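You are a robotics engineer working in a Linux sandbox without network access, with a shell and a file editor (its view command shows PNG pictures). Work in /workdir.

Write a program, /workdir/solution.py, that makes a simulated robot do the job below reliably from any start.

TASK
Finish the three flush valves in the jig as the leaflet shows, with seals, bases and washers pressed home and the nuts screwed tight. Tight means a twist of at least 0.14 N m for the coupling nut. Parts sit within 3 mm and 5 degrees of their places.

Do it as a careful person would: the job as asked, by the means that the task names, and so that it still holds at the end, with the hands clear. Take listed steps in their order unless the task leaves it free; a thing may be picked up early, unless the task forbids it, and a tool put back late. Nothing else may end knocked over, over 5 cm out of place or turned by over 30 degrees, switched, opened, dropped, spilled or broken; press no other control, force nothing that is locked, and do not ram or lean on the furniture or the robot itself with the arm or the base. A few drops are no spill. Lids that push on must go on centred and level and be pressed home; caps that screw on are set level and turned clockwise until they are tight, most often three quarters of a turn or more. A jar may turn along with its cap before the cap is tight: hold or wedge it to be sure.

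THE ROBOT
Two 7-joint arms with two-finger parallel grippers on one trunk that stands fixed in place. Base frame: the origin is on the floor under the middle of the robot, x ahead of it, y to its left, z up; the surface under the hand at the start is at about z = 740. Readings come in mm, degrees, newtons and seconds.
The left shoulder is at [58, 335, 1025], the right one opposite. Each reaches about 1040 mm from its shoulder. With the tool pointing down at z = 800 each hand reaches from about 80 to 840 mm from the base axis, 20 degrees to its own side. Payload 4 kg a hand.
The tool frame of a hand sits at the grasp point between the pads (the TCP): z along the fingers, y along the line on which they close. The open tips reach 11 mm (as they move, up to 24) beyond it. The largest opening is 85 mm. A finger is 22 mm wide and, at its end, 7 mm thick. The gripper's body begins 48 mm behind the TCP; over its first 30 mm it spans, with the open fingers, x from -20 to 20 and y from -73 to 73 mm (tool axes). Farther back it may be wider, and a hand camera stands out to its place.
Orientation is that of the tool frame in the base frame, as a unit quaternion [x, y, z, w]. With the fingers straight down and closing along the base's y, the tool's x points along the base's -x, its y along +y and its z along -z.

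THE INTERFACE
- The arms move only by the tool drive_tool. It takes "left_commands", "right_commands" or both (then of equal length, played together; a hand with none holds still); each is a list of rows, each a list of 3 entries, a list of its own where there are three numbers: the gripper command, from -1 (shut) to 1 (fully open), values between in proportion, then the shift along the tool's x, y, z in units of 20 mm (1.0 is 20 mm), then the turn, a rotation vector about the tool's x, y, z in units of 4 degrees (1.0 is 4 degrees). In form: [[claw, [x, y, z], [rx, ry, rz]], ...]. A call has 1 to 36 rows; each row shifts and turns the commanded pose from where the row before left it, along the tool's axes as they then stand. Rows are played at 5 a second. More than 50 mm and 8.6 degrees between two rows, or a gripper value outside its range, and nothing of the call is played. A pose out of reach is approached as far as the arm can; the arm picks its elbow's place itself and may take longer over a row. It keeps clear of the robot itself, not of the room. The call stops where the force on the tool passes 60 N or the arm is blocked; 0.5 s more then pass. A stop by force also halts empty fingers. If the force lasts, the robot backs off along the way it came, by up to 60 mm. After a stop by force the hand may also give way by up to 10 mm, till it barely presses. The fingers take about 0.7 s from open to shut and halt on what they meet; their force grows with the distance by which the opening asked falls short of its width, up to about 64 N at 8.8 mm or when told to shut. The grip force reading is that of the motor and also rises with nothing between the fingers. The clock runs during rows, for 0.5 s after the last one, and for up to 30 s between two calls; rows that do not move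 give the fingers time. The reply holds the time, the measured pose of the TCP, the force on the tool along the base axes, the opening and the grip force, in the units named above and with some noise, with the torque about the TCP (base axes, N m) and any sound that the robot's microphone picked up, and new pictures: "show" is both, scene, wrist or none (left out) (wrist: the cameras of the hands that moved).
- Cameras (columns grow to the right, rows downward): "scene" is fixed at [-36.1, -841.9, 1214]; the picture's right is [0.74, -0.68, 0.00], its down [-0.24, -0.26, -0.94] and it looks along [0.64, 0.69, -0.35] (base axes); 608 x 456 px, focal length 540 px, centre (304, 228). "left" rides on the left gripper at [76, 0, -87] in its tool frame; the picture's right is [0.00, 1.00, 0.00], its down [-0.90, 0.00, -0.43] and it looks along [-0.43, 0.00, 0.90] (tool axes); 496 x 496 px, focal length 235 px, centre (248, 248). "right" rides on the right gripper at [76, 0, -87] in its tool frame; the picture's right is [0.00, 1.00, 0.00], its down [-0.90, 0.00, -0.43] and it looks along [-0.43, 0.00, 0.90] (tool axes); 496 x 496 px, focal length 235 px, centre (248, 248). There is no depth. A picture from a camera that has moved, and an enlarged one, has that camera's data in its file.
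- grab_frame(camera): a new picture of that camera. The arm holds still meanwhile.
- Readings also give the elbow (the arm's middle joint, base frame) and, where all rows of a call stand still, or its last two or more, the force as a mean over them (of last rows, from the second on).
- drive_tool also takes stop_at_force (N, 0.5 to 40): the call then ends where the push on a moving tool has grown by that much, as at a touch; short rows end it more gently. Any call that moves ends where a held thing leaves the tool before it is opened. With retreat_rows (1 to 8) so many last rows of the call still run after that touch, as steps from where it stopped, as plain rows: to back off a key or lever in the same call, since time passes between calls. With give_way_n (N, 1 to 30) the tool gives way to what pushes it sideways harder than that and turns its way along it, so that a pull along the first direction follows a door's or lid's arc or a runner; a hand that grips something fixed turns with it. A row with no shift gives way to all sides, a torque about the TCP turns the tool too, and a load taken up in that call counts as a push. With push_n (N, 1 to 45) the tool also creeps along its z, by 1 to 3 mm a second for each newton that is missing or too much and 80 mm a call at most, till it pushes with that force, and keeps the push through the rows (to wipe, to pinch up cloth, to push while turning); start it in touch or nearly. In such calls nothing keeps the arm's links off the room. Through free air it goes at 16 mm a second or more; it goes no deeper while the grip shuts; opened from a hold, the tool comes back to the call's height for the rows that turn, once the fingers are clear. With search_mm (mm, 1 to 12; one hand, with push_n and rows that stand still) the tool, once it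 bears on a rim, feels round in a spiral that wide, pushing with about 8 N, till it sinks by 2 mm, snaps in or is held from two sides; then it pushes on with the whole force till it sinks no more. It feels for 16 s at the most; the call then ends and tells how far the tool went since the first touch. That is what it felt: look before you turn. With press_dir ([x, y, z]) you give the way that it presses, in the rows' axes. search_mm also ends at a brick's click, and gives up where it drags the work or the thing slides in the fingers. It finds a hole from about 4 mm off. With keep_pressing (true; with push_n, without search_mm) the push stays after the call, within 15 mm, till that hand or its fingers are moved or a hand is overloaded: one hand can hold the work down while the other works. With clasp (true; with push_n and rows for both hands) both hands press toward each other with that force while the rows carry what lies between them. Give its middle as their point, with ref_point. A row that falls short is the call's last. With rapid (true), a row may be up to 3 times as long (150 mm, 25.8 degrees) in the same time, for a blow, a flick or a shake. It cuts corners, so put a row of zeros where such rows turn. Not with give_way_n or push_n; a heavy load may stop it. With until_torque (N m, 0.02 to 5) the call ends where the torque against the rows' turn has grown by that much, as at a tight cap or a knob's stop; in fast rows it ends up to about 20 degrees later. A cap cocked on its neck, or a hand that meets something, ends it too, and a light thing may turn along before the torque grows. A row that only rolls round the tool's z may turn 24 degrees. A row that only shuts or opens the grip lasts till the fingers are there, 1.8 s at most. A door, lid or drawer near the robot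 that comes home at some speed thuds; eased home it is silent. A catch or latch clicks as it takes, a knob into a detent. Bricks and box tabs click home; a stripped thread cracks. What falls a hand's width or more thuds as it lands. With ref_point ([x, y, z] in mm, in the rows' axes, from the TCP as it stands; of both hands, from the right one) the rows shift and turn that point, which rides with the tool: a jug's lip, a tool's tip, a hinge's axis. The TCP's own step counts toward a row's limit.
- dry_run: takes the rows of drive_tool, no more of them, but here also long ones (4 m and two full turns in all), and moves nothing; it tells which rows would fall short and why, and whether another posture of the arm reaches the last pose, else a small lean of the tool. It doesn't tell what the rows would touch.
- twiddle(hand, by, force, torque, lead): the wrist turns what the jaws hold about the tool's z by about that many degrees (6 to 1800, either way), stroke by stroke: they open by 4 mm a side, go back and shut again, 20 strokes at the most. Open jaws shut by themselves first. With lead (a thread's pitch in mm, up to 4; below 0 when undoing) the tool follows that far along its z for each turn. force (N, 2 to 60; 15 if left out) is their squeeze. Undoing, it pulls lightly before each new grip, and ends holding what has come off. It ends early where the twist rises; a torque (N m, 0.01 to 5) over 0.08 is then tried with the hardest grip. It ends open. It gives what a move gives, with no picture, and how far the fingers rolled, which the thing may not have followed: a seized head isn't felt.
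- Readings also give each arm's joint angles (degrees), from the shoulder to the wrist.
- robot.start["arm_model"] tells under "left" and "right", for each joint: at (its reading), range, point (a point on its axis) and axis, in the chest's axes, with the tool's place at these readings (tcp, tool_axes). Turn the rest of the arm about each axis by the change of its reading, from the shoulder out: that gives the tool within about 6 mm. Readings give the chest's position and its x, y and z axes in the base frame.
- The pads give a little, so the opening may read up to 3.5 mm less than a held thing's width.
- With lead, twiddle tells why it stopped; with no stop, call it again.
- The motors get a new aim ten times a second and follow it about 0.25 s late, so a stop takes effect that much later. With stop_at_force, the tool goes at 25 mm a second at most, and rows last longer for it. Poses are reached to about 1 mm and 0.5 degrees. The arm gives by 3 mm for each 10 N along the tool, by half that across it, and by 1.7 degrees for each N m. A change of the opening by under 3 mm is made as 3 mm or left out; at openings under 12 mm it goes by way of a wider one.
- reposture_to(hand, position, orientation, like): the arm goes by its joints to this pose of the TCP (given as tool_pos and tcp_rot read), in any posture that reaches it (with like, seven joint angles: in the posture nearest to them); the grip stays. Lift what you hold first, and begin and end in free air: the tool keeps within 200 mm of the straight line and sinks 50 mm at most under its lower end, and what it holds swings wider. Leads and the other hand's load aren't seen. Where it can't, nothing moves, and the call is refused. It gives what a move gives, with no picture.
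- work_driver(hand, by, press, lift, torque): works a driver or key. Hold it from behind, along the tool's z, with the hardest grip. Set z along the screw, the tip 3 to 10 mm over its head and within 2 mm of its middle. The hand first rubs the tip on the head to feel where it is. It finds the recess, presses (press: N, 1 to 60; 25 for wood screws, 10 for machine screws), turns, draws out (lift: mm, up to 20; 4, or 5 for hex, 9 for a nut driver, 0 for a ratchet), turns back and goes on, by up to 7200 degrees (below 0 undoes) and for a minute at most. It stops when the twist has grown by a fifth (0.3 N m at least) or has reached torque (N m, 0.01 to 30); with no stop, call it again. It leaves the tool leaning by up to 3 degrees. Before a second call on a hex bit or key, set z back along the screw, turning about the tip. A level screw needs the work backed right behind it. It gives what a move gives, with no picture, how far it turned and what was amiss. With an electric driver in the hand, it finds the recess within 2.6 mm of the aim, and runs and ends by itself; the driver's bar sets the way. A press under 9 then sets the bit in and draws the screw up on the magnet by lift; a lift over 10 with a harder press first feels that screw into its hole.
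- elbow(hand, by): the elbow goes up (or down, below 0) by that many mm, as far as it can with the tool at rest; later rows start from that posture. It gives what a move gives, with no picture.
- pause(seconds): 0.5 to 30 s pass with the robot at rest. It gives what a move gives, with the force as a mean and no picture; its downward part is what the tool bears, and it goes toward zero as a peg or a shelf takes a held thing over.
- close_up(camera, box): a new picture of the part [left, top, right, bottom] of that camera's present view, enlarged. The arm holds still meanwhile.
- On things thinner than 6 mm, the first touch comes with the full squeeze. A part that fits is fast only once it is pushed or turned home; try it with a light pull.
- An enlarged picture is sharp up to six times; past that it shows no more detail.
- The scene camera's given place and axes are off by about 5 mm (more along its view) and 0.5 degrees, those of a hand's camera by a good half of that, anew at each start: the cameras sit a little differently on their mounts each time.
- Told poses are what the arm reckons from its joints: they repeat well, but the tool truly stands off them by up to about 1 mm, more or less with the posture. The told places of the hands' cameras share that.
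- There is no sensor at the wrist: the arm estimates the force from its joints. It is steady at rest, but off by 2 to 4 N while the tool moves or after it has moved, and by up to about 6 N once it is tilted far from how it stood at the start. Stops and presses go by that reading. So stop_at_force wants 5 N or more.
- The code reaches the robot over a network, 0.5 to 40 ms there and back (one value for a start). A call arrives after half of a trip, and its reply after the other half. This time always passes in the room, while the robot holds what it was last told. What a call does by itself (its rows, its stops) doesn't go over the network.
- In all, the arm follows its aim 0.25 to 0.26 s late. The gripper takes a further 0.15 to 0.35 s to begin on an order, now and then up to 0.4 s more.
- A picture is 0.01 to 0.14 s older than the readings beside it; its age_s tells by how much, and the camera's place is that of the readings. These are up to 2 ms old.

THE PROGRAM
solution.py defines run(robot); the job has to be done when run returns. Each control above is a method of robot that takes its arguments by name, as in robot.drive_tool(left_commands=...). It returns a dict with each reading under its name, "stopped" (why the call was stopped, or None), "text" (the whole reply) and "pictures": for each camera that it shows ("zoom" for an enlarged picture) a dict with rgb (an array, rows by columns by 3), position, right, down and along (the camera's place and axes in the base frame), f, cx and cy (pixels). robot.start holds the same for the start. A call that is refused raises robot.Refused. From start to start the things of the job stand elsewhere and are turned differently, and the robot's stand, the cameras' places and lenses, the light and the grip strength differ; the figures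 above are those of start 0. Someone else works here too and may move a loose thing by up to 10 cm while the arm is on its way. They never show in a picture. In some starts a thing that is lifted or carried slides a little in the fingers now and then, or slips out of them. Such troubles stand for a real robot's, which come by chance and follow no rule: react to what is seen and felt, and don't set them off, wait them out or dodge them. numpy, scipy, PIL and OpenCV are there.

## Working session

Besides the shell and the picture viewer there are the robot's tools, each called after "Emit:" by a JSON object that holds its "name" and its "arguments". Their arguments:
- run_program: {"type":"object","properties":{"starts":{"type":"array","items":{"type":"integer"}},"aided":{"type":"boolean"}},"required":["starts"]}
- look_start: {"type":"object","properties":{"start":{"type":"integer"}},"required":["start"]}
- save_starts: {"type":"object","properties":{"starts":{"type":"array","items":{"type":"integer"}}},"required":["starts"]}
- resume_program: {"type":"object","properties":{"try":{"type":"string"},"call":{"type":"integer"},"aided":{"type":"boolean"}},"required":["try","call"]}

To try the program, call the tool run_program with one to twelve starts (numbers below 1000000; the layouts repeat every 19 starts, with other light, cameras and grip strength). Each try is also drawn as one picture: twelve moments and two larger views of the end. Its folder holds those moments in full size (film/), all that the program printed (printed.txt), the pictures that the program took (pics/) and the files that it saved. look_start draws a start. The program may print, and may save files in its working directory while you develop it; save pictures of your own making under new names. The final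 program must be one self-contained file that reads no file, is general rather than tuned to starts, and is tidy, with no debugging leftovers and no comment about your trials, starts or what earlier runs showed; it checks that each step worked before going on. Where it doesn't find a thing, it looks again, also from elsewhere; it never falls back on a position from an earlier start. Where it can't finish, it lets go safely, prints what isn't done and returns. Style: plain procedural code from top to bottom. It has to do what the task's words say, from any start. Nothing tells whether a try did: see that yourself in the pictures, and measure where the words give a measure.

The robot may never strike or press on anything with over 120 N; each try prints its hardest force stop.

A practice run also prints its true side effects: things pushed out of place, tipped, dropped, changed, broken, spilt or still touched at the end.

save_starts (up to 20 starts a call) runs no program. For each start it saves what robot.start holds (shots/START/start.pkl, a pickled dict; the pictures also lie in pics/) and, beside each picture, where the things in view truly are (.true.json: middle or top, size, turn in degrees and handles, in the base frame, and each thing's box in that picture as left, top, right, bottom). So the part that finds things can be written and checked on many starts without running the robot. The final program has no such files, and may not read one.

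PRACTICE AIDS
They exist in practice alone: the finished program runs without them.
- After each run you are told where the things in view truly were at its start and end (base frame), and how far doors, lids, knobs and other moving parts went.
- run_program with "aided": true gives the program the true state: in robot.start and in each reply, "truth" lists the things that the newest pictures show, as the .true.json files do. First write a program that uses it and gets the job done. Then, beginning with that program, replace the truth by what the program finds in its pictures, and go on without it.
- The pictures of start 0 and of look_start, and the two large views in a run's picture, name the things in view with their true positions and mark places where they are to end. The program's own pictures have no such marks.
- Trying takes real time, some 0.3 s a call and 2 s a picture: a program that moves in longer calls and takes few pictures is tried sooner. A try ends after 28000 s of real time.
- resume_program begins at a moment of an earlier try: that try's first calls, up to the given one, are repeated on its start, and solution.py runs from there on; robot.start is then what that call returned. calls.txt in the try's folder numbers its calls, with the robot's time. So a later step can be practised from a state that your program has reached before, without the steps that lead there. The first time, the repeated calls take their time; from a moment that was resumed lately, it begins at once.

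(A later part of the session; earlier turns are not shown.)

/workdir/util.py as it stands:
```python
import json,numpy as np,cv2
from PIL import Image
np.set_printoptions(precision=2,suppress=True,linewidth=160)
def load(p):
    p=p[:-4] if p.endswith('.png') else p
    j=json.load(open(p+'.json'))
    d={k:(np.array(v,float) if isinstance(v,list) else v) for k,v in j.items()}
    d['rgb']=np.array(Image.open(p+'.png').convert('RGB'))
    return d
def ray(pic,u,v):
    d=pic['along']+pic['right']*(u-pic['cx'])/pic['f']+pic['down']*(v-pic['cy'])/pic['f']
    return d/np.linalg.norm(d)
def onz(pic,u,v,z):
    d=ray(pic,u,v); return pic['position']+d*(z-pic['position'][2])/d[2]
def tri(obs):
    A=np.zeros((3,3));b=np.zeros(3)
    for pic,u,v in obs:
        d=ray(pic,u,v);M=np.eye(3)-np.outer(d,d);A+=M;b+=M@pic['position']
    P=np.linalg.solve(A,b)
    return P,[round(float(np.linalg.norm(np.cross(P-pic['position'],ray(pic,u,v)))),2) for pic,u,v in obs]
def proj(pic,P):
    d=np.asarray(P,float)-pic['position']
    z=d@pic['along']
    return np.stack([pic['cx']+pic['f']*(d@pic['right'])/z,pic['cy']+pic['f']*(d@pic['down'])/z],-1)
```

View /workdir/tmp/m.png

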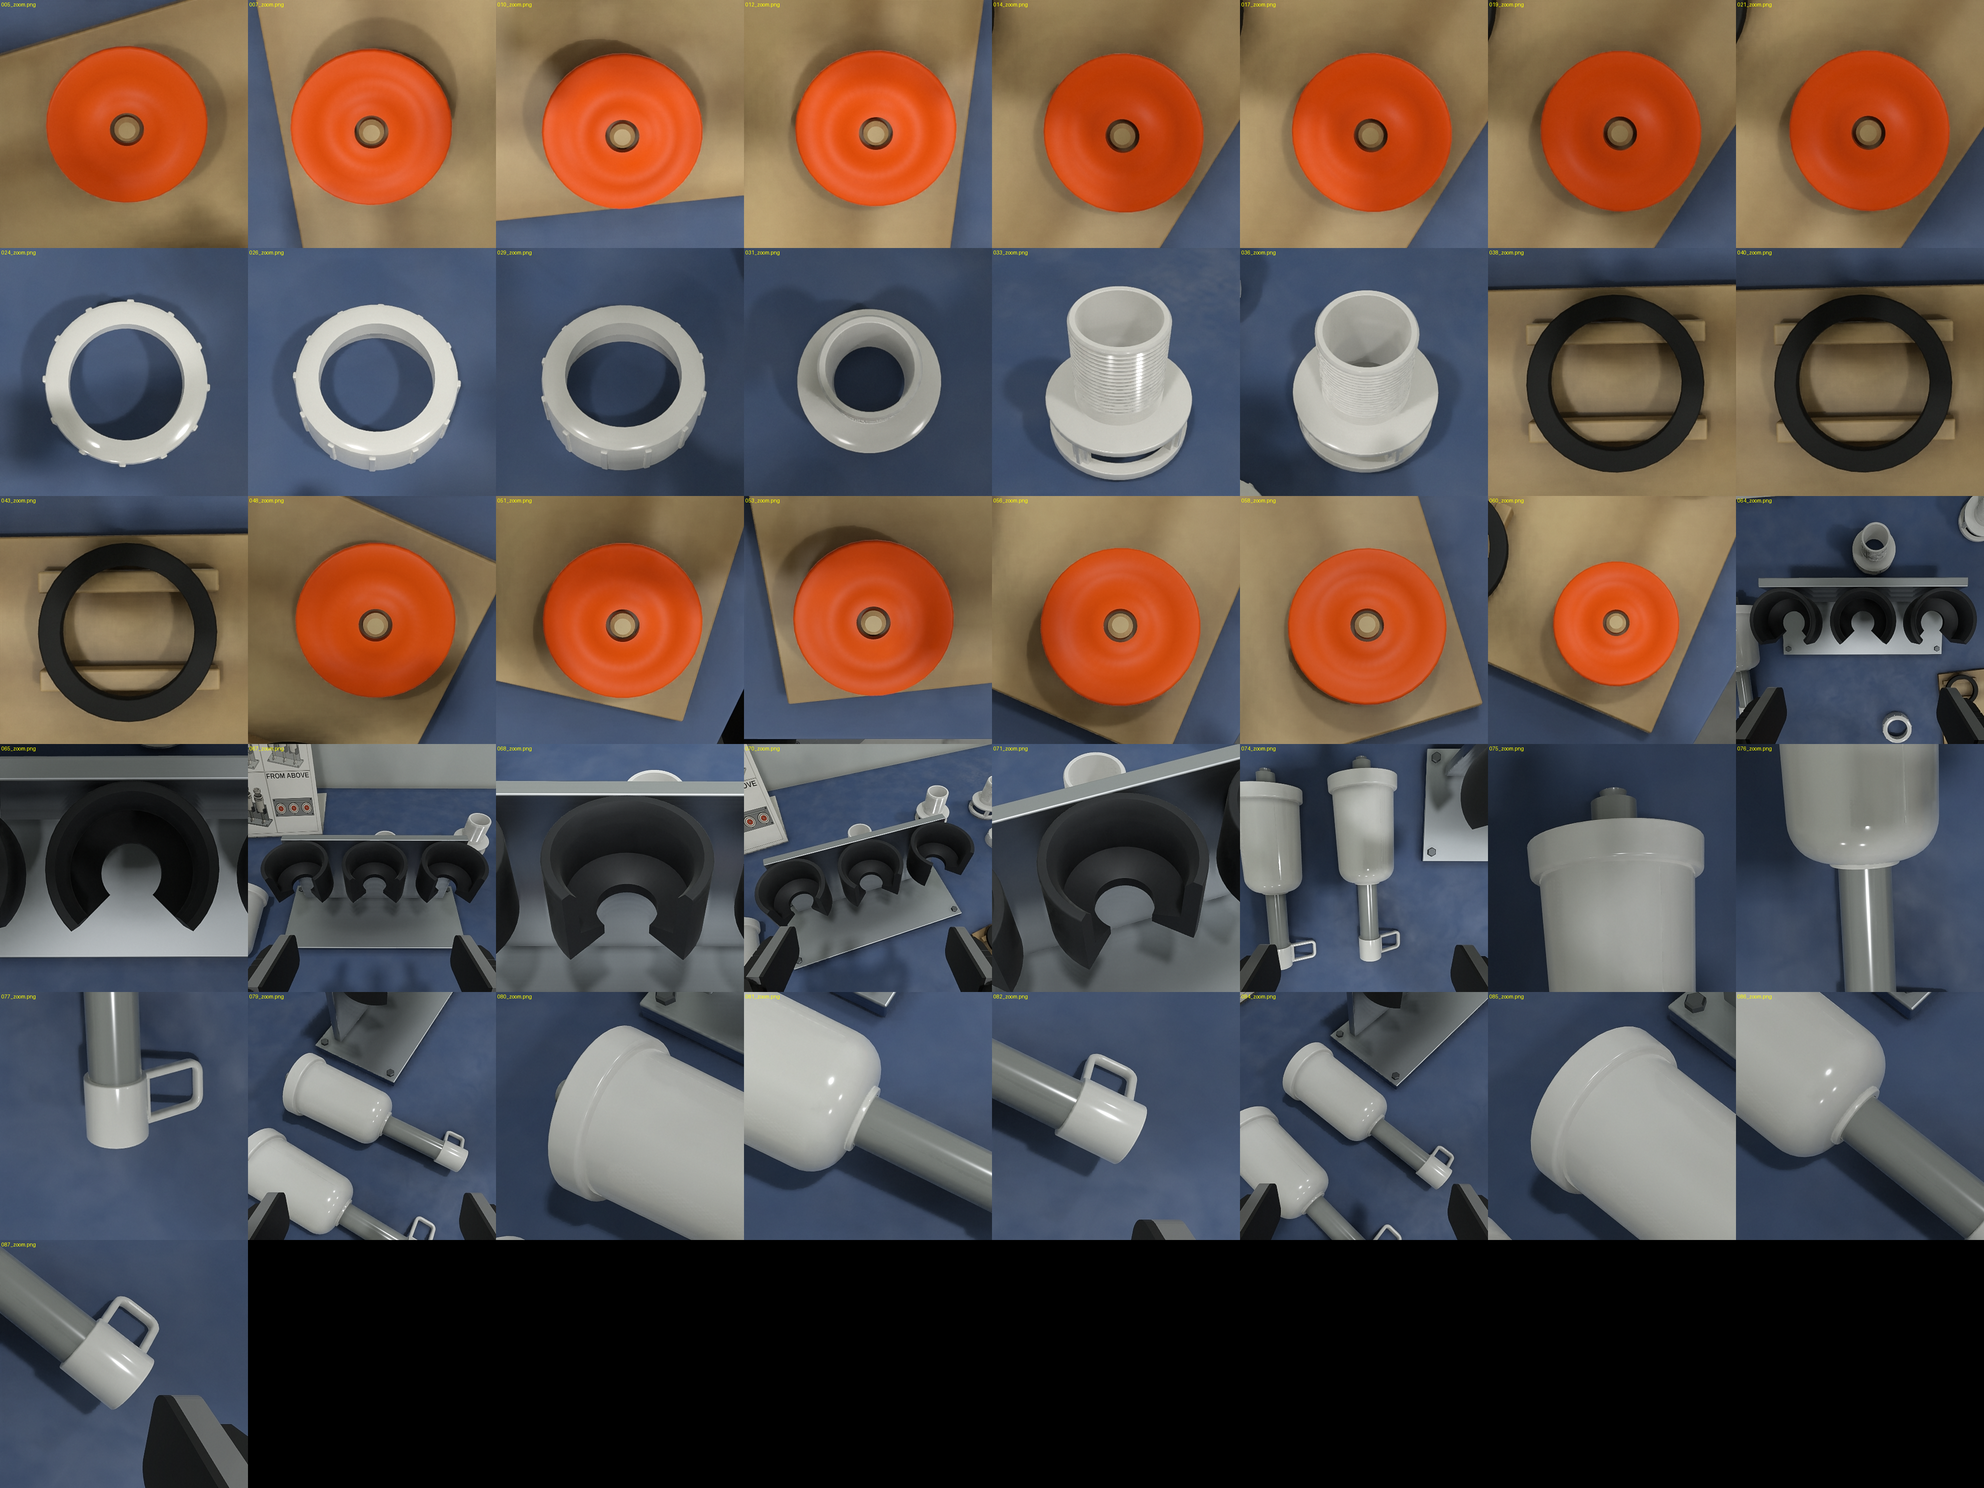

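```bash
cd /workdir; cat > fit0.py <<'E'
from util import *
from scipy.spatial.transform import Rotation as Rot
from scipy.optimize import least_squares
from scipy.ndimage import map_coordinates
def frame(pic): return np.c_[pic['right'],pic['down'],pic['along']]
def corr(pic,c):
    M=frame(pic); q=dict(pic); q['position']=pic['position']+M@c[:3]
    M=M@Rot.from_rotvec(np.radians(c[3:6])).as_matrix()
    q['right'],q['down'],q['along']=M.T
    return q
def basis(a):
    a=np.asarray(a,float);a=a/np.linalg.norm(a)
    u=np.cross(a,[0,1,0] if abs(a[1])<.9 else [1,0,0]);u/=np.linalg.norm(u)
    return u,np.cross(a,u),a
def circle(c,a,r,n=60,lo=0,hi=360):
    u,v,a=basis(a);t=np.radians(np.linspace(lo,hi,n,endpoint=False))[:,None]
    return c+r*(np.cos(t)*u+np.sin(t)*v), -np.sin(t)*u+np.cos(t)*v
def line(a,b,n=20):
    a=np.array(a,float);b=np.array(b,float);t=np.linspace(.05,.95,n)[:,None]
    return a+t*(b-a),np.tile((b-a)/np.linalg.norm(b-a),(n,1))
def cat(L): return np.vstack([l[0] for l in L]),np.vstack([l[1] for l in L])
def find(pic,P,T,reach):
    if 'img' not in pic: pic['img']=cv2.GaussianBlur(np.sqrt(pic['rgb'].astype(np.float32))*16,(0,0),.8)
    p=proj(pic,P);t=proj(pic,P+T*.1)-p;t/=np.linalg.norm(t,axis=1)[:,None]+1e-9;n=np.c_[t[:,1],-t[:,0]]
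    s=np.arange(-reach-1,reach+1.01,.5)
    q=p[:,None]+n[:,None]*s[None,:,None]-.5
    v=sum(cv2.remap(pic['img'],(q[...,0]+k*t[:,:1]).astype(np.float32),(q[...,1]+k*t[:,1:]).astype(np.float32),cv2.INTER_LINEAR,borderMode=cv2.BORDER_REPLICATE) for k in (-1.5,0,1.5))/3
    g=np.linalg.norm(v[:,2:]-v[:,:-2],axis=2);s=s[1:-1]
    k=np.argmax((g*np.exp(-.5*(s/reach)**2))[:,1:-1],1)+1;i=np.arange(len(k))
    a,b,c=g[i,k-1],g[i,k],g[i,k+1]
    off=s[k]+.5*np.clip(.5*(a-c)/np.minimum(a-2*b+c,-1e-6),-1,1)
    H,W=pic['rgb'].shape[:2]
    ok=(p[:,0]>3)&(p[:,0]<W-3)&(p[:,1]>3)&(p[:,1]<H-3)&(b>3)
    return p+n*off[:,None],n,ok*np.minimum(b/12,1)
def fit(pics,model,x,reaches=(20,10,5,3),prior=None):
    x=np.array(x,float);x0=x.copy()
    for reach in reaches:
        M=[find(*model(x,k,p),reach) for k,p in enumerate(pics)]
        def res(x):
            out=[]
            for k,(p,(q,n,w)) in enumerate(zip(pics,M)):
                c,P,T=model(x,k,p); out.append(((proj(c,P)-q)*n).sum(1)*w)
            if prior is not None: out.append((x-x0)/prior)
            return np.concatenate(out)
        s=least_squares(res,x,loss='cauchy',f_scale=max(reach/5,.5));x=s.x
    return x,s.fun
def show(pics,model,x,out='tmp/m.png',cols=4):
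    ims=[]
    for k,p in enumerate(pics):
        c,P,T=model(x,k,p);im=p['rgb'].copy()
        for u,v in proj(c,P):
            if abs(u)<2000 and abs(v)<2000: cv2.circle(im,(int(u),int(v)),1,(0,255,0),-1)
        ims.append(im)
    while len(ims)%cols: ims.append(ims[0]*0)
    Image.fromarray(np.vstack([np.hstack(ims[j:j+cols]) for j in range(0,len(ims),cols)])).save(out)
E
cat > c1.py <<'E'
from fit0 import *
L=lambda n:load('runs/006_start1/pics/%03d_zoom'%n)
for ids,c in (([5,7,10,12,14,17,19,21],[292,-284,761.5]),([48,51,53,56,58,60],[279,-176,761.5])):
    pics=[L(i) for i in ids]
    ind=[]
    for p in pics:
        m=lambda x,k,p:(p,)+circle(x[:3],[0,0,1],29)
        x,r=fit([p],m,c,(30,15,6,3,2)); ind.append(x); print(x,r.std().round(2))
    m=lambda x,k,p:(corr(p,x[4:]),)+circle(x[:3],[0,0,1],x[3])
    x,r=fit(pics,m,c+[29,0,0,0,0,0,0],(30,15,6,3,2),prior=np.array([50,50,50,.01,1,1,1,.1,.1,.1]));print(x,r.std())
    for p in pics:
        y,r=fit([corr(p,x[4:])],lambda x,k,p:(p,)+circle(x[:3],[0,0,1],29),c,(30,15,6,3,2)); print('  ',y-x[:3])
E
python3 c1.py
```

```text
[ 292.87 -284.11  763.32] 0.44
[ 292.34 -285.37  763.49] 0.37
[ 290.65 -285.57  763.15] 0.35
[ 290.16 -283.56  763.5 ] 0.3
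[ 289.67 -284.35  762.89] 0.24
[ 289.82 -284.36  762.47] 0.23
[ 290.1  -284.67  762.22] 0.19
[ 289.77 -284.54  762.31] 0.2
[ 291.36 -284.3   765.33   29.      2.35    3.03   -2.19    0.75   -1.18    2.4 ] 1.6177575936600503
   [ 0.28 -0.61  0.03]
   [-0.01  0.05  0.07]
   [ 0.32 -0.19 -0.22]
   [-0.03  0.01  0.1 ]
   [-0.05  0.06  0.08]
   [ 0.09  0.05 -0.37]
   [ 0.22 -0.09 -0.53]
   [-0.12  0.06 -0.35]
[ 279.11 -174.2   762.19] 0.38
[ 278.38 -175.27  762.12] 0.26
[ 278.9 -176.5  762.2] 0.31
[ 278.26 -175.16  761.87] 0.23
[ 278.74 -174.61  761.44] 0.23
[ 277.66 -175.84  761.81] 0.17
[ 279.42 -175.38  761.47   29.      0.87   -1.13    0.32   -0.11   -0.     -3.31] 1.8146970828106848
   [-0.2   0.08  0.12]
   [0.1  0.01 0.13]
   [-0.07 -0.1   0.15]
   [-0.    0.03  0.05]
   [ 0.03 -0.15 -0.4 ]
   [ 0.02 -0.04 -0.12]
```

```bash
cd /workdir; python3 - <<'E'
from util import *
ims=[load(f'shots/{i}/pics/000_{c}')['rgb'] for i in range(19) for c in ('left','right')]
a=np.mean([np.sqrt(i[260:]/255.) for i in ims],0)
b=np.sqrt(load('runs/004_start0/pics/002_left')['rgb'][260:]/255.)
im=cv2.resize((np.vstack([a,b])*255).astype(np.uint8),None,fx=3,fy=3,interpolation=cv2.INTER_CUBIC)
Image.fromarray(im).save('tmp/m.png')
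E
```

```text
(no output)
```

View /workdir/tmp/m.png

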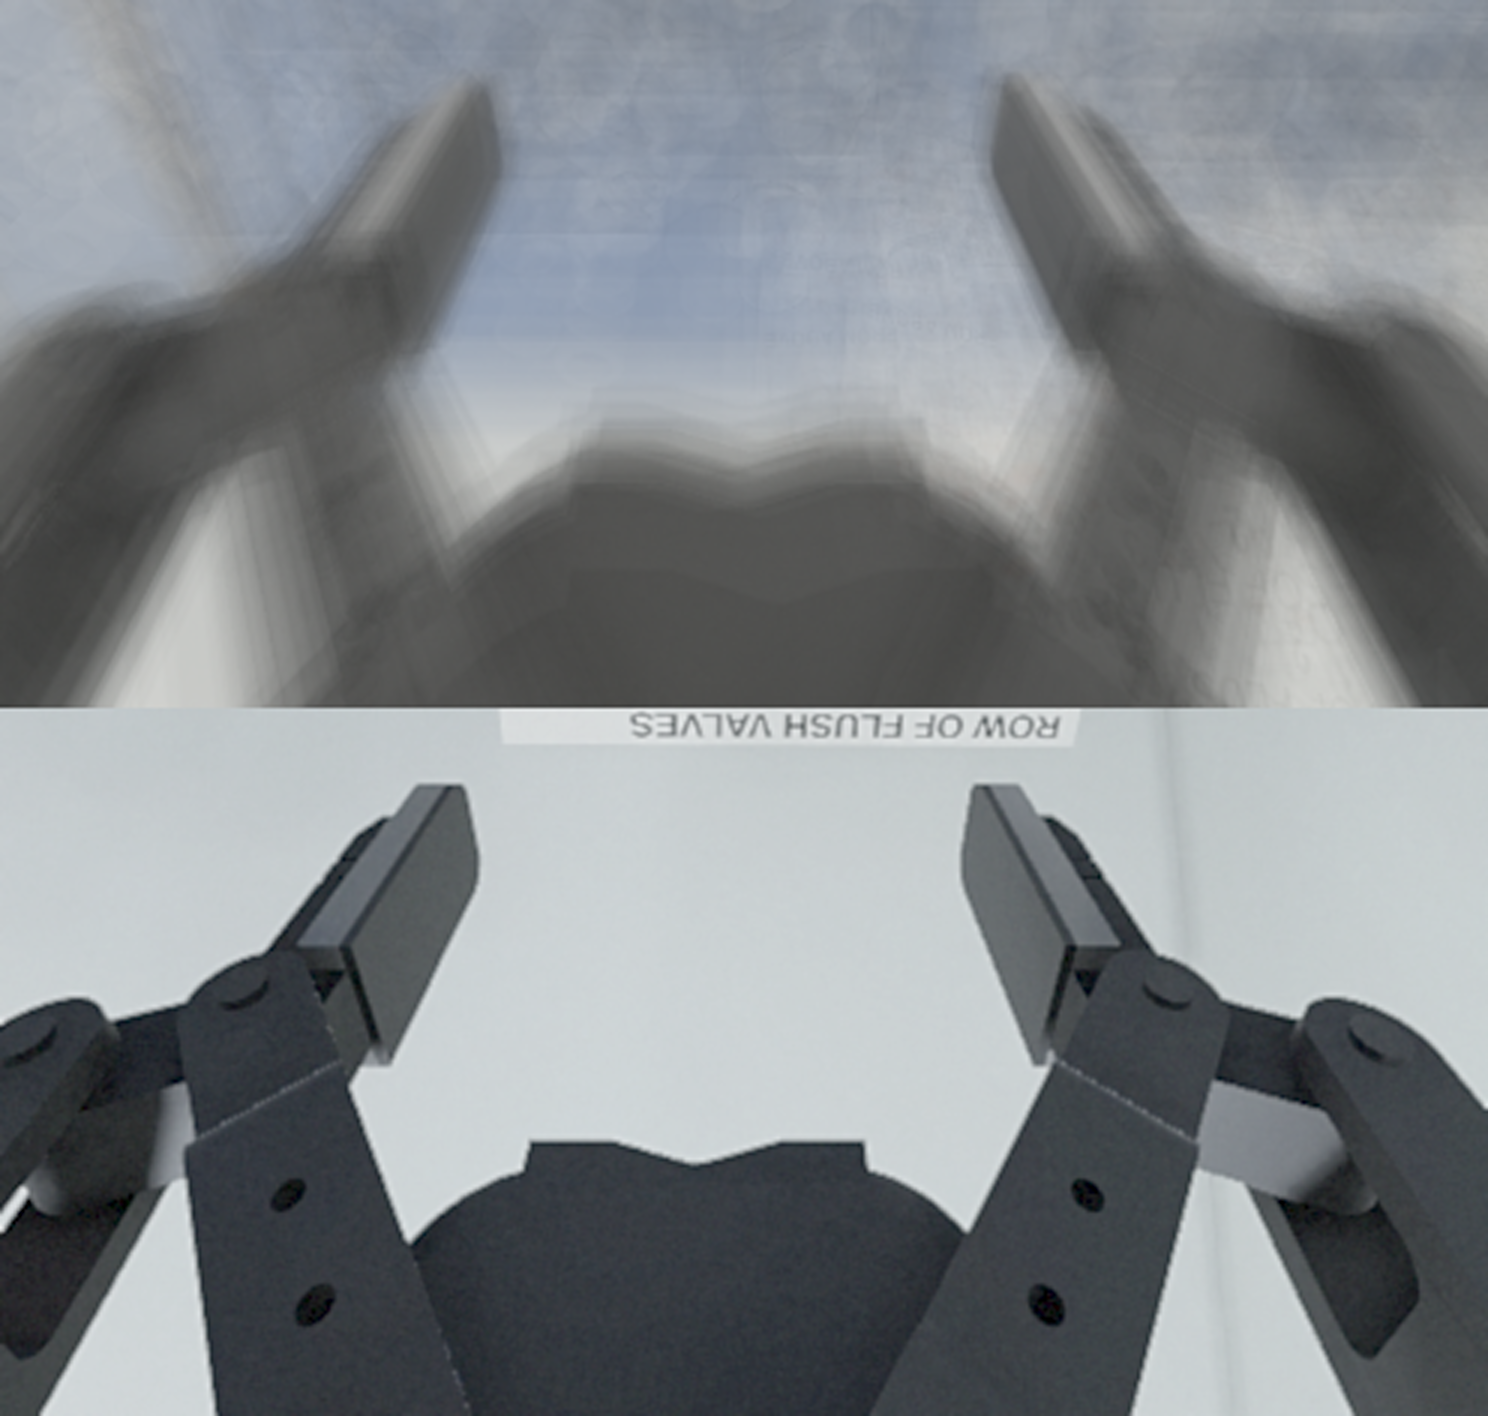

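Emit:
{"name": "save_starts", "arguments": {"starts": [19,20,21,22,23,24,25,26,27,28,29,30,31,32,33,34,35,36,37]}}

```text
shots/19: start.pkl, pics/000_scene.true.json, pics/000_right.true.json, pics/000_left.true.json
shots/20: start.pkl, pics/000_scene.true.json, pics/000_right.true.json, pics/000_left.true.json
shots/21: start.pkl, pics/000_scene.true.json, pics/000_right.true.json, pics/000_left.true.json
shots/22: start.pkl, pics/000_scene.true.json, pics/000_right.true.json, pics/000_left.true.json
shots/23: start.pkl, pics/000_scene.true.json, pics/000_right.true.json, pics/000_left.true.json
shots/24: start.pkl, pics/000_scene.true.json, pics/000_right.true.json, pics/000_left.true.json
shots/25: start.pkl, pics/000_scene.true.json, pics/000_right.true.json, pics/000_left.true.json
shots/26: start.pkl, pics/000_scene.true.json, pics/000_right.true.json, pics/000_left.true.json
shots/27: start.pkl, pics/000_scene.true.json, pics/000_right.true.json, pics/000_left.true.json
shots/28: start.pkl, pics/000_scene.true.json, pics/000_right.true.json, pics/000_left.true.json
shots/29: start.pkl, pics/000_scene.true.json, pics/000_right.true.json, pics/000_left.true.json
shots/30: start.pkl, pics/000_scene.true.json, pics/000_right.true.json, pics/000_left.true.json
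shots/31: start.pkl, pics/000_scene.true.json, pics/000_right.true.json, pics/000_left.true.json
shots/32: start.pkl, pics/000_scene.true.json, pics/000_right.true.json, pics/000_left.true.json
shots/33: start.pkl, pics/000_scene.true.json, pics/000_right.true.json, pics/000_left.true.json
shots/34: start.pkl, pics/000_scene.true.json, pics/000_right.true.json, pics/000_left.true.json
shots/35: start.pkl, pics/000_scene.true.json, pics/000_right.true.json, pics/000_left.true.json
shots/36: start.pkl, pics/000_scene.true.json, pics/000_right.true.json, pics/000_left.true.json
shots/37: start.pkl, pics/000_scene.true.json, pics/000_right.true.json, pics/000_left.true.json
```

```bash
cd /workdir; cat > c2.py <<'E'
from fit0 import *
import pickle
from scipy.sparse import lil_matrix
s0=pickle.load(open('shots/0/start.pkl','rb'))
a=np.radians(25.6)
NOM=dict(position=np.array([76.,0,-87]),right=np.array([0.,1,0]),down=np.array([-np.cos(a),0,-np.sin(a)]),along=np.array([-np.sin(a),0,np.cos(a)]),f=235.2,cx=248,cy=248)
# nominal mount from the readings
ms=[]
for i in range(38):
    s=pickle.load(open(f'shots/{i}/start.pkl','rb'))
    for h in ('left','right'):
        R=Rot.from_quat(s[h+'_tcp_rot']).as_matrix();p=s['pictures'][h]
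        ms.append(np.r_[R.T@(p['position']-s[h+'_tool_pos']),R.T@p['along'],R.T@p['right'],p['f'],s[h+'_width']])
np.set_printoptions(precision=4)
print(np.mean(ms,0),np.std(ms,0))
E
python3 c2.py
```

```text
[ 76.2352   0.0776 -86.6203  -0.4303  -0.0004   0.9027  -0.0001   1.       0.0004 235.2     85.1789] [0.6486 0.6231 0.5454 0.0009 0.0011 0.0004 0.0009 0.     0.0011 0.     0.0863]
```

```bash
cd /workdir; cat > c2.py <<'E'
from fit0 import *
import pickle
from scipy.sparse import lil_matrix
a=np.radians(25.5)
NOM=dict(position=np.array([76.2,0,-86.6]),right=np.array([0.,1,0]),down=np.array([-np.cos(a),0,-np.sin(a)]),along=np.array([-np.sin(a),0,np.cos(a)]),f=235.2,cx=248,cy=248)
ref=dict(NOM,rgb=load('runs/004_start0/pics/002_left')['rgb'])
px=lambda x,y:(x/3,(y-708)/3+260)
# pad edges fix the reference camera
pad=[((11,-48,11),(11,-43.5,11)),((8,-42.6,11),(-8,-42.6,11)),((-11,-42.6,8),(-11,-42.6,-24))]
def both(segs,n=10):
    return cat([line(np.array(p)*[1,s,1],np.array(q)*[1,s,1],n) for p,q in segs for s in (1,-1)])
P,T=both(pad)
x,r=fit([ref],lambda x,k,p:(corr(p,x),P,T),np.zeros(6),(8,5,3,2),prior=np.array([3,3,3,.3,.3,.3])*3);print(x,r.std())
cref=corr(ref,x)
def onx(u,v,X):
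    d=ray(cref,*px(u,v));return cref['position']+d*(X-cref['position'][0])/d[0]
S=[((422,786),(458,786),11),None,None,((350,848),(272,948),7),((352,1092),(408,1238),19),((190,1190),(215,1400),19),((537,1142),(610,1142),12),((622,1143),(686,1163),12),((120,1018),(182,1004),7),((160,1195),(45,1400),-10),((420,1238),(465,1198),30)]
segs=[pad[i] if s is None else (onx(*s[0],s[2]),onx(*s[1],s[2])) for i,s in enumerate(S)]
segs=np.array(segs,float);print(segs.reshape(-1,6))
pics=[];told=[]
for i in range(38):
    s=pickle.load(open(f'shots/{i}/start.pkl','rb'))
    for h in ('left','right'):
        R=Rot.from_quat(s[h+'_tcp_rot']).as_matrix();p=s['pictures'][h]
        told.append(frame(NOM).T@(R.T@(p['position']-s[h+'_tool_pos'])-NOM['position']))
        pics.append(dict(NOM,rgb=p['rgb']))
def coarse(p,P,T):
    g=cv2.GaussianBlur(np.log(p['rgb'].astype(np.float32).mean(2)+10),(0,0),2)
    gx,gy=cv2.Sobel(g,-1,1,0),cv2.Sobel(g,-1,0,1)
    t=proj(p,P+T)-proj(p,P);t/=np.linalg.norm(t,axis=1)[:,None]
    D=np.mgrid[-7:7.1:.7,-7:7.1:.7,-7:7.1:1].reshape(3,-1).T
    q=proj(p,P[None]-(D@frame(p).T)[:,None]).astype(np.float32)-.5
    sc=np.minimum(np.abs(cv2.remap(gx,q[...,0],q[...,1],1)*t[:,1]-cv2.remap(gy,q[...,0],q[...,1],1)*t[:,0]),1).mean(1)
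    return np.r_[D[sc.argmax()],0,0,0]
P,T=both(segs)
X=np.array([coarse(p,P,T) for p in pics])
# parameters: per end point, depth along the nominal ray and offset across the edge
rays=segs-NOM['position'];rays/=np.linalg.norm(rays,axis=2)[...,None]
nrm=np.cross(rays,(segs[:,1]-segs[:,0])[:,None]);nrm/=np.linalg.norm(nrm,axis=2)[...,None]
ns=len(segs);G=np.zeros((ns,2,2))
mk=lambda G:segs+rays*G[...,:1]+nrm*G[...,1:]
for reach in (6,5,4,3,2.5,2.5):
    P,T=both(mk(G)); M=[find(corr(p,x),P,T,reach) for p,x in zip(pics,X)]
    def res(v):
        G=v[:ns*4].reshape(ns,2,2);X=v[ns*4:].reshape(-1,6);sg=mk(G);P,T=both(sg)
        o=[((proj(corr(p,x),P)-q)*n).sum(1)*w for p,x,(q,n,w) in zip(pics,X,M)]
        o.append((X/[2,2,2,.3,.3,.3]).ravel()*.3)
        o.append(np.r_[G[...,0].ravel()/40,(G[...,0,0]-G[...,1,0])/10])
        o.append(np.r_[(sg[1:3,:,1]+42.6).ravel()*1.5,(sg[2,:,0]+11)*.5,(sg[1,0,2]-sg[1,1,2])*1,(sg[0,0,[0,2]]-sg[0,1,[0,2]]),(sg[6,0,[0,2]]-sg[6,1,[0,2]])])
        return np.concatenate(o)
    v=np.r_[G.ravel(),X.ravel()];m=len(res(v));sp=lil_matrix((m,len(v)),dtype=int);sp[:,:ns*4]=1
    for k in range(len(pics)):
        sp[k*len(P):(k+1)*len(P),ns*4+6*k:ns*4+6*k+6]=1; sp[len(pics)*len(P)+6*k:len(pics)*len(P)+6*k+6,ns*4+6*k:ns*4+6*k+6]=1
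    from scipy.optimize._numdiff import approx_derivative
    for it in range(4):
        r=res(v);J=approx_derivative(res,v,method='2-point',abs_step=1e-4,sparsity=sp).tocsr()
        w=1/(1+(r/max(.25,reach/8))**2);w[len(pics)*len(P):]=1
        Jw=J.multiply(w[:,None]).tocsr();v=v-np.linalg.solve((J.T@Jw).toarray()+1e-6*np.eye(len(v)),Jw.T@r)
    G=v[:ns*4].reshape(ns,2,2);X=v[ns*4:].reshape(-1,6);print(reach,np.median(np.abs(r)),X.mean(0),X.std(0))
print(mk(G).reshape(-1,6));print(X[:6]);print(np.array(told)[:6])
print([np.corrcoef(X[:,j],np.array(told)[:,j])[0,1] for j in range(3)])
rr=np.abs(r[:len(pics)*len(P)]).reshape(len(pics),ns,-1);print(np.median(rr,axis=(0,2)),np.median(rr,axis=(1,2)).max())
np.save('tmp/segs.npy',mk(G))
show(pics[:4],lambda x,k,p:(corr(p,X[k]),P,T),None,cols=2)
E
time python3 c2.py
```

```text
[ 4.18 11.23 -4.59  6.41  0.03 -0.02] 1.1742130463402236
[[ 11.   -49.99  10.48  11.   -43.93  10.48]
 [  8.   -42.6   11.    -8.   -42.6   11.  ]
 [-11.   -42.6    8.   -11.   -42.6  -24.  ]
 [  7.   -56.3   -1.95   7.   -54.35 -24.  ]
 [ 19.   -26.4  -54.21  19.   -17.3  -64.72]
 [ 19.   -33.49 -61.71  19.   -24.02 -72.69]
 [ 12.   -12.96 -52.97  12.    -6.9  -52.97]
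 [ 12.    -5.89 -53.06  12.    -0.46 -54.74]
 [  7.   -64.02 -34.99   7.   -58.74 -33.01]
 [-10.   -58.6  -42.21 -10.   -55.12 -59.15]
 [ 30.   -11.89 -71.64  30.   -10.37 -69.71]]
6 0.1649129269345903 [ 0.04  0.86 -0.79 -0.02 -0.01  0.01] [1.42 1.77 3.52 0.46 0.14 0.17]
5 0.12890961570702442 [ 0.04 -0.48  0.33  0.03 -0.01  0.01] [1.37 1.54 3.53 0.31 0.15 0.17]
4 0.11444385431357418 [ 0.05  0.01 -0.11  0.   -0.01  0.01] [1.39 1.49 3.55 0.29 0.16 0.17]
3 0.10493571961319625 [ 0.06  0.04 -0.1  -0.   -0.01  0.01] [1.38 1.45 3.54 0.28 0.15 0.17]
2.5 0.09872639525512991 [ 0.06  0.03 -0.06 -0.   -0.01  0.01] [1.38 1.44 3.54 0.28 0.15 0.17]
2.5 0.09830919420019821 [ 0.06  0.03 -0.03 -0.   -0.01  0.01] [1.38 1.44 3.54 0.29 0.15 0.17]
[[ 19.07 -45.1    2.11  18.81 -39.64   1.97]
 [  8.06 -42.51  10.94  -7.95 -42.52  10.96]
 [-10.98 -42.6    7.98 -10.82 -42.5  -24.13]
 [  6.71 -55.85  -1.93   6.74 -55.89 -23.29]
 [ 16.15 -26.85 -51.82  16.79 -17.05 -63.06]
 [ 17.5  -34.33 -61.03  17.02 -24.91 -72.25]
 [  9.92 -13.7  -48.13   9.79  -7.31 -48.1 ]
 [  9.83  -5.43 -48.78   9.96   0.36 -50.34]
 [  6.66 -65.99 -32.58   6.89 -60.38 -30.73]
 [-11.67 -61.69 -41.22 -12.09 -59.68 -58.54]
 [ 16.27 -18.22 -64.84  23.68 -13.89 -65.57]]
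[[ 4.4   0.59 -1.45  0.17 -0.1  -0.  ]
 [-0.45 -2.69  1.86 -0.49 -0.05 -0.04]
 [-0.25 -0.48  1.21 -0.09 -0.18 -0.11]
 [-1.51 -1.53  3.    0.08  0.14 -0.05]
 [ 0.31  0.78  2.41  0.03 -0.05 -0.05]
 [ 3.71 -2.13 -2.23 -0.13  0.05 -0.06]]
[[-0.43  0.53 -0.47]
 [-0.1  -1.12  0.02]
 [ 0.9   0.07 -0.85]
 [-0.85  0.07  1.03]
 [ 0.98  0.04 -0.54]
 [-1.23  0.01  0.39]]
[np.float64(-0.18051315870742726), np.float64(-0.03964117968460509), np.float64(-0.019164331187758753)]
[0.   0.12 0.18 0.1  0.19 0.03 0.1  0.08 0.06 0.09 0.04] 0.20213684221860345
real	0m27.185s
user	0m25.964s
sys	0m2.355s
```

```bash
cd /workdir; sed -i 's/^cref=corr(ref,x)/cref=corr(ref,np.array([4.4,0.59,-1.45,0.17,-0.1,0]))/; s/((422,786),(458,786),11)/((424,786),(456,786),9)/; s/,((420,1238),(465,1198),30)\]/]/; s/(408,1238),19/(408,1238),16.5/; s/(215,1400),19/(215,1400),17/; s/1142),12)/1142),10)/; s/1163),12)/1163),10)/' c2.py; time python3 c2.py
```

```text
[ 4.18 11.23 -4.59  6.41  0.03 -0.02] 1.1742130463402236
[[  9.   -49.02   9.69   9.   -43.69   9.7 ]
 [  8.   -42.6   11.    -8.   -42.6   11.  ]
 [-11.   -42.6    8.   -11.   -42.6  -24.  ]
 [  7.   -55.05  -3.65   7.   -55.11 -22.9 ]
 [ 16.5  -30.12 -48.01  16.5  -20.4  -59.11]
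 [ 17.   -38.37 -56.17  17.   -28.37 -68.05]
 [ 10.   -14.6  -48.35  10.    -7.94 -48.34]
 [ 10.    -6.83 -48.43  10.    -0.87 -50.15]
 [  7.   -66.14 -33.02   7.   -60.48 -31.16]
 [-10.   -60.83 -42.12 -10.   -58.58 -58.91]]
6 0.13635708631975296 [ 0.09 -0.03 -0.01  0.01 -0.03  0.02] [1.35 1.46 3.43 0.2  0.23 0.19]
5 0.12289523034536946 [ 0.09 -0.09  0.03  0.   -0.03  0.02] [1.34 1.45 3.43 0.23 0.24 0.18]
4 0.11821638065928411 [ 0.09  0.   -0.02 -0.   -0.03  0.02] [1.34 1.45 3.42 0.24 0.24 0.18]
3 0.11202166346058406 [ 0.09 -0.01 -0.    0.   -0.03  0.02] [1.33 1.44 3.41 0.24 0.24 0.18]
2.5 0.10859430309704238 [ 0.1  -0.01  0.    0.   -0.03  0.02] [1.33 1.44 3.41 0.25 0.25 0.18]
2.5 0.10675304209336235 [ 0.1  -0.    0.    0.   -0.03  0.02] [1.33 1.44 3.4  0.25 0.25 0.18]
[[  9.69 -48.79   9.5    9.52 -43.46   9.31]
 [  8.1  -42.45  10.89  -7.94 -42.48  10.97]
 [-11.1  -42.65   8.11 -10.9  -42.53 -24.08]
 [  7.34 -55.35  -3.72   7.15 -55.56 -22.79]
 [ 16.65 -29.98 -48.05  16.57 -20.43 -59.21]
 [ 17.33 -38.23 -56.39  17.56 -28.11 -68.24]
 [ 10.26 -14.57 -48.26  10.13  -7.93 -48.19]
 [ 10.15  -6.81 -48.48  10.16  -0.83 -50.09]
 [  7.06 -66.14 -32.99   7.23 -60.46 -31.07]
 [-11.75 -61.73 -41.26 -12.32 -59.87 -58.18]]
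[[ 4.35  0.38 -1.25  0.01 -0.08 -0.03]
 [-0.47 -2.13  1.76 -0.08 -0.02 -0.05]
 [-0.24 -0.36  1.23  0.02 -0.19 -0.12]
 [-1.54 -1.53  3.08  0.09  0.15 -0.05]
 [ 0.34  0.72  2.51  0.   -0.06 -0.04]
 [ 3.62 -2.23 -2.11 -0.19  0.1  -0.06]]
[[-0.43  0.53 -0.47]
 [-0.1  -1.12  0.02]
 [ 0.9   0.07 -0.85]
 [-0.85  0.07  1.03]
 [ 0.98  0.04 -0.54]
 [-1.23  0.01  0.39]]
[np.float64(-0.1503826572150684), np.float64(-0.055809668897448435), np.float64(-0.010829822579886834)]
[0.23 0.13 0.15 0.12 0.1  0.14 0.08 0.04 0.08 0.13] 0.276719378528856
real	0m21.924s
user	0m21.042s
sys	0m1.874s
```

View /workdir/tmp/m.png

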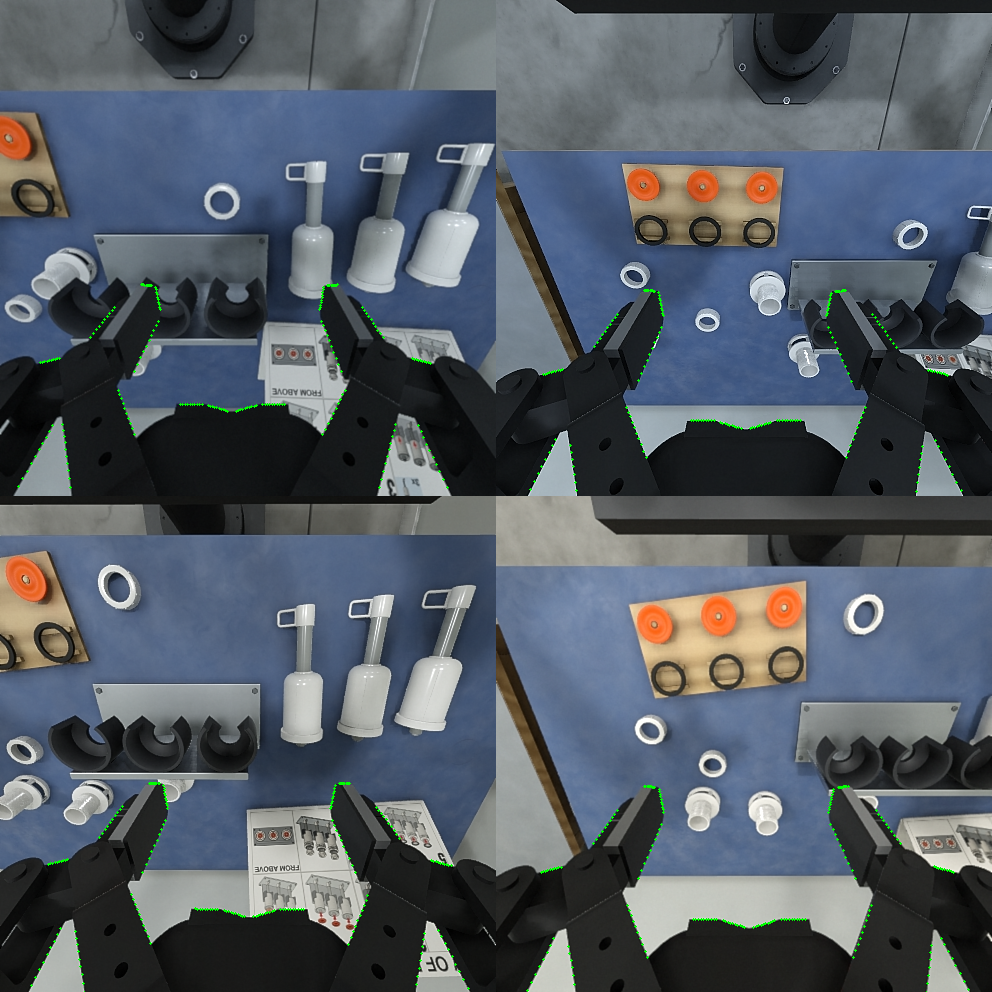

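```bash
cd /workdir; cat > c3.py <<'E'
from fit0 import *
L=lambda n:load('runs/006_start1/pics/%03d_zoom'%n)
XL=np.array([-0.24,-0.36,1.23,0.02,-0.19,-0.12]);XR=np.array([-1.54,-1.53,3.08,0.09,0.15,-0.05])
TL=np.array([.9,.07,-.85,0,0,0]);TR=np.array([-.85,.07,1.03,0,0,0])
if __name__=='__main__':
  for ids,c,X,T in (([5,7,10,12,14,21],[292,-284,761.5],XR,TR),([48,51,53,56,58,60],[279,-176,761.5],XL,TL)):
    for off in (X,X-T):
        ys=np.array([fit([corr(L(i),off)],lambda x,k,p:(p,)+circle(x[:3],[0,0,1],29),c,(30,15,6,3,2))[0] for i in ids])
        print(ys.mean(0),ys.std(0));print((ys-ys.mean(0)).T)
E
python3 c3.py
```

```text
[ 291.47 -284.58  759.6 ] [0.41 0.41 0.31]
[[ 0.86 -0.06 -0.41 -0.29 -0.15  0.06]
 [-0.41 -0.38 -0.02  0.82  0.14 -0.15]
 [ 0.11  0.33 -0.02  0.29 -0.1  -0.61]]
[ 291.32 -284.86  760.5 ] [0.66 0.57 0.3 ]
[[ 0.65  0.93  0.24 -0.9  -0.57 -0.35]
 [ 0.8   0.4  -0.59  0.45 -0.39 -0.67]
 [ 0.11  0.33 -0.02  0.29 -0.11 -0.59]]
[ 279.37 -175.21  760.7 ] [0.34 0.28 0.19]
[[ 0.39 -0.02 -0.62  0.09  0.34 -0.19]
 [ 0.15  0.44 -0.22  0.14 -0.1  -0.41]
 [ 0.16  0.11  0.17  0.01 -0.4  -0.04]]
[ 279.99 -175.01  759.88] [0.71 0.56 0.22]
[[ 0.48  0.11 -1.53  0.33  0.58  0.04]
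 [-0.69  0.83  0.47  0.27 -0.6  -0.28]
 [ 0.17  0.14  0.2  -0.01 -0.43 -0.07]]
```

```bash
cd /workdir; cat >> fit0.py <<'E'
def inside(prof,r,h):
    prof=np.asarray(prof,float);lo=prof[:,1].min()-1
    m=np.zeros((int((np.ptp(prof[:,1])+3)*4),int(prof[:,0].max()*4+8)),np.uint8)
    cv2.fillPoly(m,[np.round((prof-[0,lo])*4).astype(np.int32)],1)
    return m[np.clip(((h-lo)*4+.5).astype(int),0,m.shape[0]-1),np.clip((r*4+.5).astype(int),0,m.shape[1]-1)]>0
def samples(prof,e,step=3,crease=True):
    prof=np.asarray(prof,float);d=np.roll(prof,-1,0)-prof;n=np.c_[d[:,1],-d[:,0]];n/=np.linalg.norm(n,axis=1)[:,None]
    rho=np.hypot(*e[:2]);pe=np.arctan2(e[1],e[0]);out=[]
    for i,(r,h) in enumerate(prof):
        if r>0:
            ph=np.linspace(0,2*np.pi,max(12,int(6.3*r/step)),endpoint=False)
            f=[nn[0]*(rho*np.cos(ph-pe)-r)+nn[1]*(e[2]-h)>0 for nn in (n[i-1],n[i])]
            ok=(f[0]!=f[1])|(f[0]&f[1]&(n[i-1]@n[i]<.3)&crease)
            out+=[(i,0,p,0) for p in ph[ok]]
        if abs(n[i,0])>.05 and r+d[i,0]+r>0:
            c=(r-n[i,1]*(e[2]-h)/n[i,0])/rho
            if abs(c)<1:
                k=max(1,int(np.linalg.norm(d[i])/step))
                out+=[(i,(j+.5)/k,pe+s*np.arccos(c),1) for j in range(k) for s in (1,-1)]
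    S=np.array(out);P,T=place(prof,S)
    v=e-P;v/=np.linalg.norm(v,axis=1)[:,None]
    Q=P[:,None]+v[:,None]*np.arange(2,150,1.)[None,:,None]
    pr=prof.copy()
    r=np.hypot(Q[...,0],Q[...,1]);h=Q[...,2]
    hid=(inside(prof,r+.5,h)&inside(prof,np.abs(r-.5),h)&inside(prof,r,h+.5)&inside(prof,r,h-.5)).any(1)
    return S[~hid]
def place(prof,S):
    prof=np.asarray(prof,float);d=np.roll(prof,-1,0)-prof;i=S[:,0].astype(int)
    rh=prof[i]+d[i]*S[:,1:2];c,s=np.cos(S[:,2]),np.sin(S[:,2])
    P=np.c_[rh[:,0]*c,rh[:,0]*s,rh[:,1]]
    T=np.where(S[:,3:]>0,np.c_[d[i,0]*c,d[i,0]*s,d[i,1]],np.c_[-s,c,0*c])
    return P,T/np.linalg.norm(T,axis=1)[:,None]
def fitbody(pics,body,x,prior,reaches=(16,10,6,4,3,3),cols=3):
    for reach in reaches:
        prof,c,a=body(x);B=np.array(basis(a))
        SS=[samples(prof,B@(p['position']-c),2) for p in pics]
        def model(x,k,p):
            prof,c,a=body(x);B=np.array(basis(a));P,T=place(prof,SS[k]);return p,c+P@B,T@B
        x,r=fit(pics,model,x,(reach,),prior=np.array(prior,float))
    show(pics,model,x,cols=cols);print('res',np.median(np.abs(r)))
    return x
E
cat > c4.py <<'E'
from c3 import *
R=lambda *ids:[corr(L(i),XR) for i in ids]
def nut(x):
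    ro,ri,H,lip,rt,ch=x[3:]
    return [(rt,0),(ro,0),(ro,H-ch),(ro-ch*.3,H-ch*.3),(ro-ch,H),(ri,H),(ri,H-lip),(rt,H-lip)],x[:3],[0,0,1]
print('nut',fitbody(R(24,26,28),nut,[579,-310,739.5,28,20.5,20,10,24,2],[3,3,.3,2,2,2,3,.1,.5]));a=np.array(Image.open('tmp/m.png'))
def base(x):
    r0,h0,ri0,rf,h1,h2,rs,H,rb,ch=x[3:]
    return [(ri0,0),(r0,0),(r0,h0),(ri0+.1,h0),(ri0+.1,h1),(rf,h1),(rf,h2),(rs,h2),(rs,H-ch),(rs-ch,H),(rb,H),(rb,h1),(ri0,h1)],x[:3],[0,0,1]
print('base',fitbody(R(31,33,36),base,[682,-338,739.5,39,5,30,39,22,27,23.5,83,20,1],[3,3,.3,2,2,2,2,2,2,2,2,2,.3]));b=np.array(Image.open('tmp/m.png'))
def wash(x):
    ro,ri,H=x[3:]
    return [(ri,0),(ro,0),(ro,H),(ri,H)],x[:3],[0,0,1]
print('washer',fitbody(R(38,43),wash,[381,-273,756,32,23.5,6],[3,3,.3,2,2,.1]));c=np.array(Image.open('tmp/m.png'))
Image.fromarray(np.vstack([a,b,c])).save('tmp/m.png')
E
python3 c4.py; ls runs/006_start1/pics/*zoom.png | tr '\n' ' ' | sed 's/runs.006_start1.pics.//g;s/_zoom.png//g'
```

```text
005 007 010 012 014 017 019 021 024 026 029 031 033 036 038 040 043 048 051 053 056 058 060 064 065 067 068 070 071 074 075 076 077 079 080 081 082 084 085 086 087 Traceback (most recent call last):
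  File "/workdir/c4.py", line 6, in <module>
    print('nut',fitbody(R(24,26,28),nut,[579,-310,739.5,28,20.5,20,10,24,2],[3,3,.3,2,2,2,3,.1,.5]));a=np.array(Image.open('tmp/m.png'))
                        ~^^^^^^^^^^
  File "/workdir/c4.py", line 2, in <lambda>
    R=lambda *ids:[corr(L(i),XR) for i in ids]
                        ~^^^
  File "/workdir/c3.py", line 2, in <lambda>
    L=lambda n:load('runs/006_start1/pics/%03d_zoom'%n)
               ~~~~^^^^^^^^^^^^^^^^^^^^^^^^^^^^^^^^^^^^
  File "/workdir/util.py", line 6, in load
    j=json.load(open(p+'.json'))
                ~~~~^^^^^^^^^^^
FileNotFoundError: [Errno 2] No such file or directory: 'runs/006_start1/pics/028_zoom.json'
```

View /workdir/tmp/m.png

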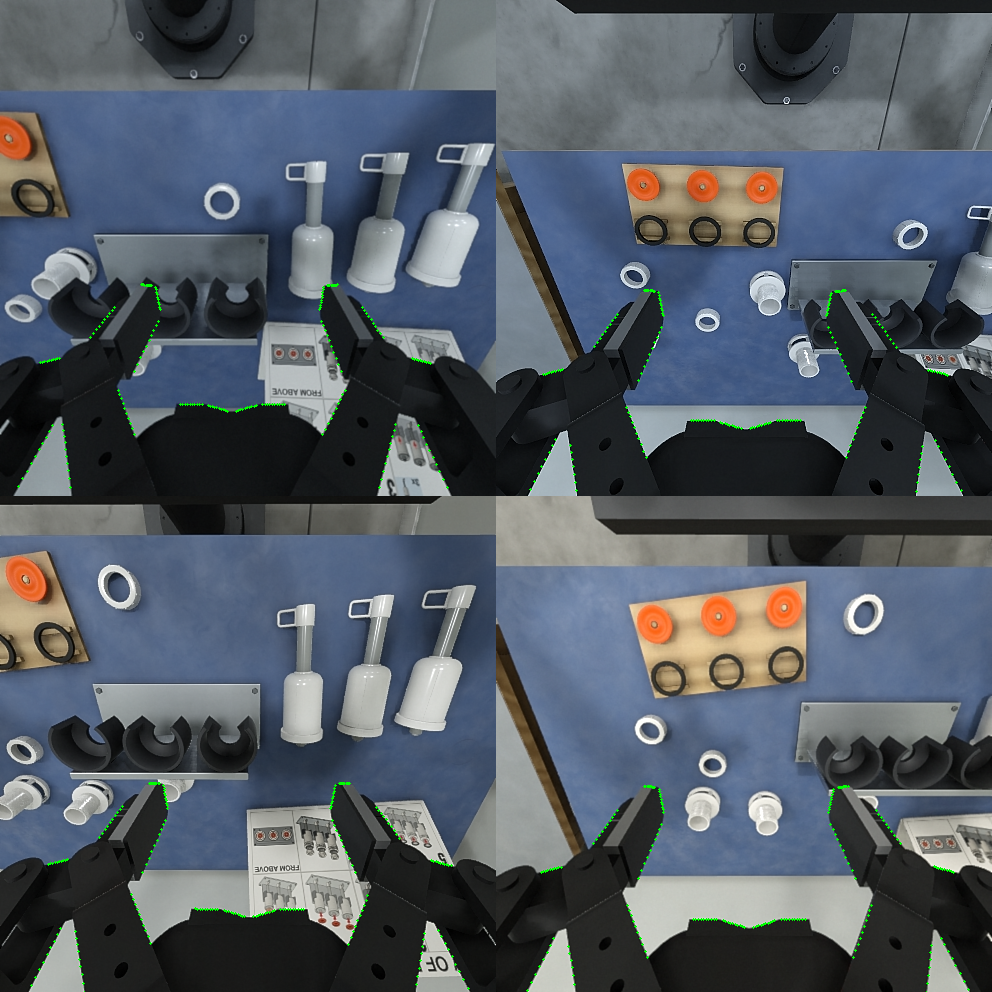

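```bash
cd /workdir; sed -i 's/R(24,26,28)/R(24,26,29)/' c4.py; python3 c4.py
```

```text
res 0.43963932300690783
nut [ 579.39 -310.9   739.73   28.9    20.3    19.87   11.44   24.34    2.32]
res 0.4858508587267387
base [ 681.67 -339.08  746.93   38.74    0.04   28.38   38.78   16.72   24.98   23.03   75.02   19.54    0.67]
res 0.7517690935986943
washer [ 381.41 -273.63  755.58   31.67   23.76    5.82]
```

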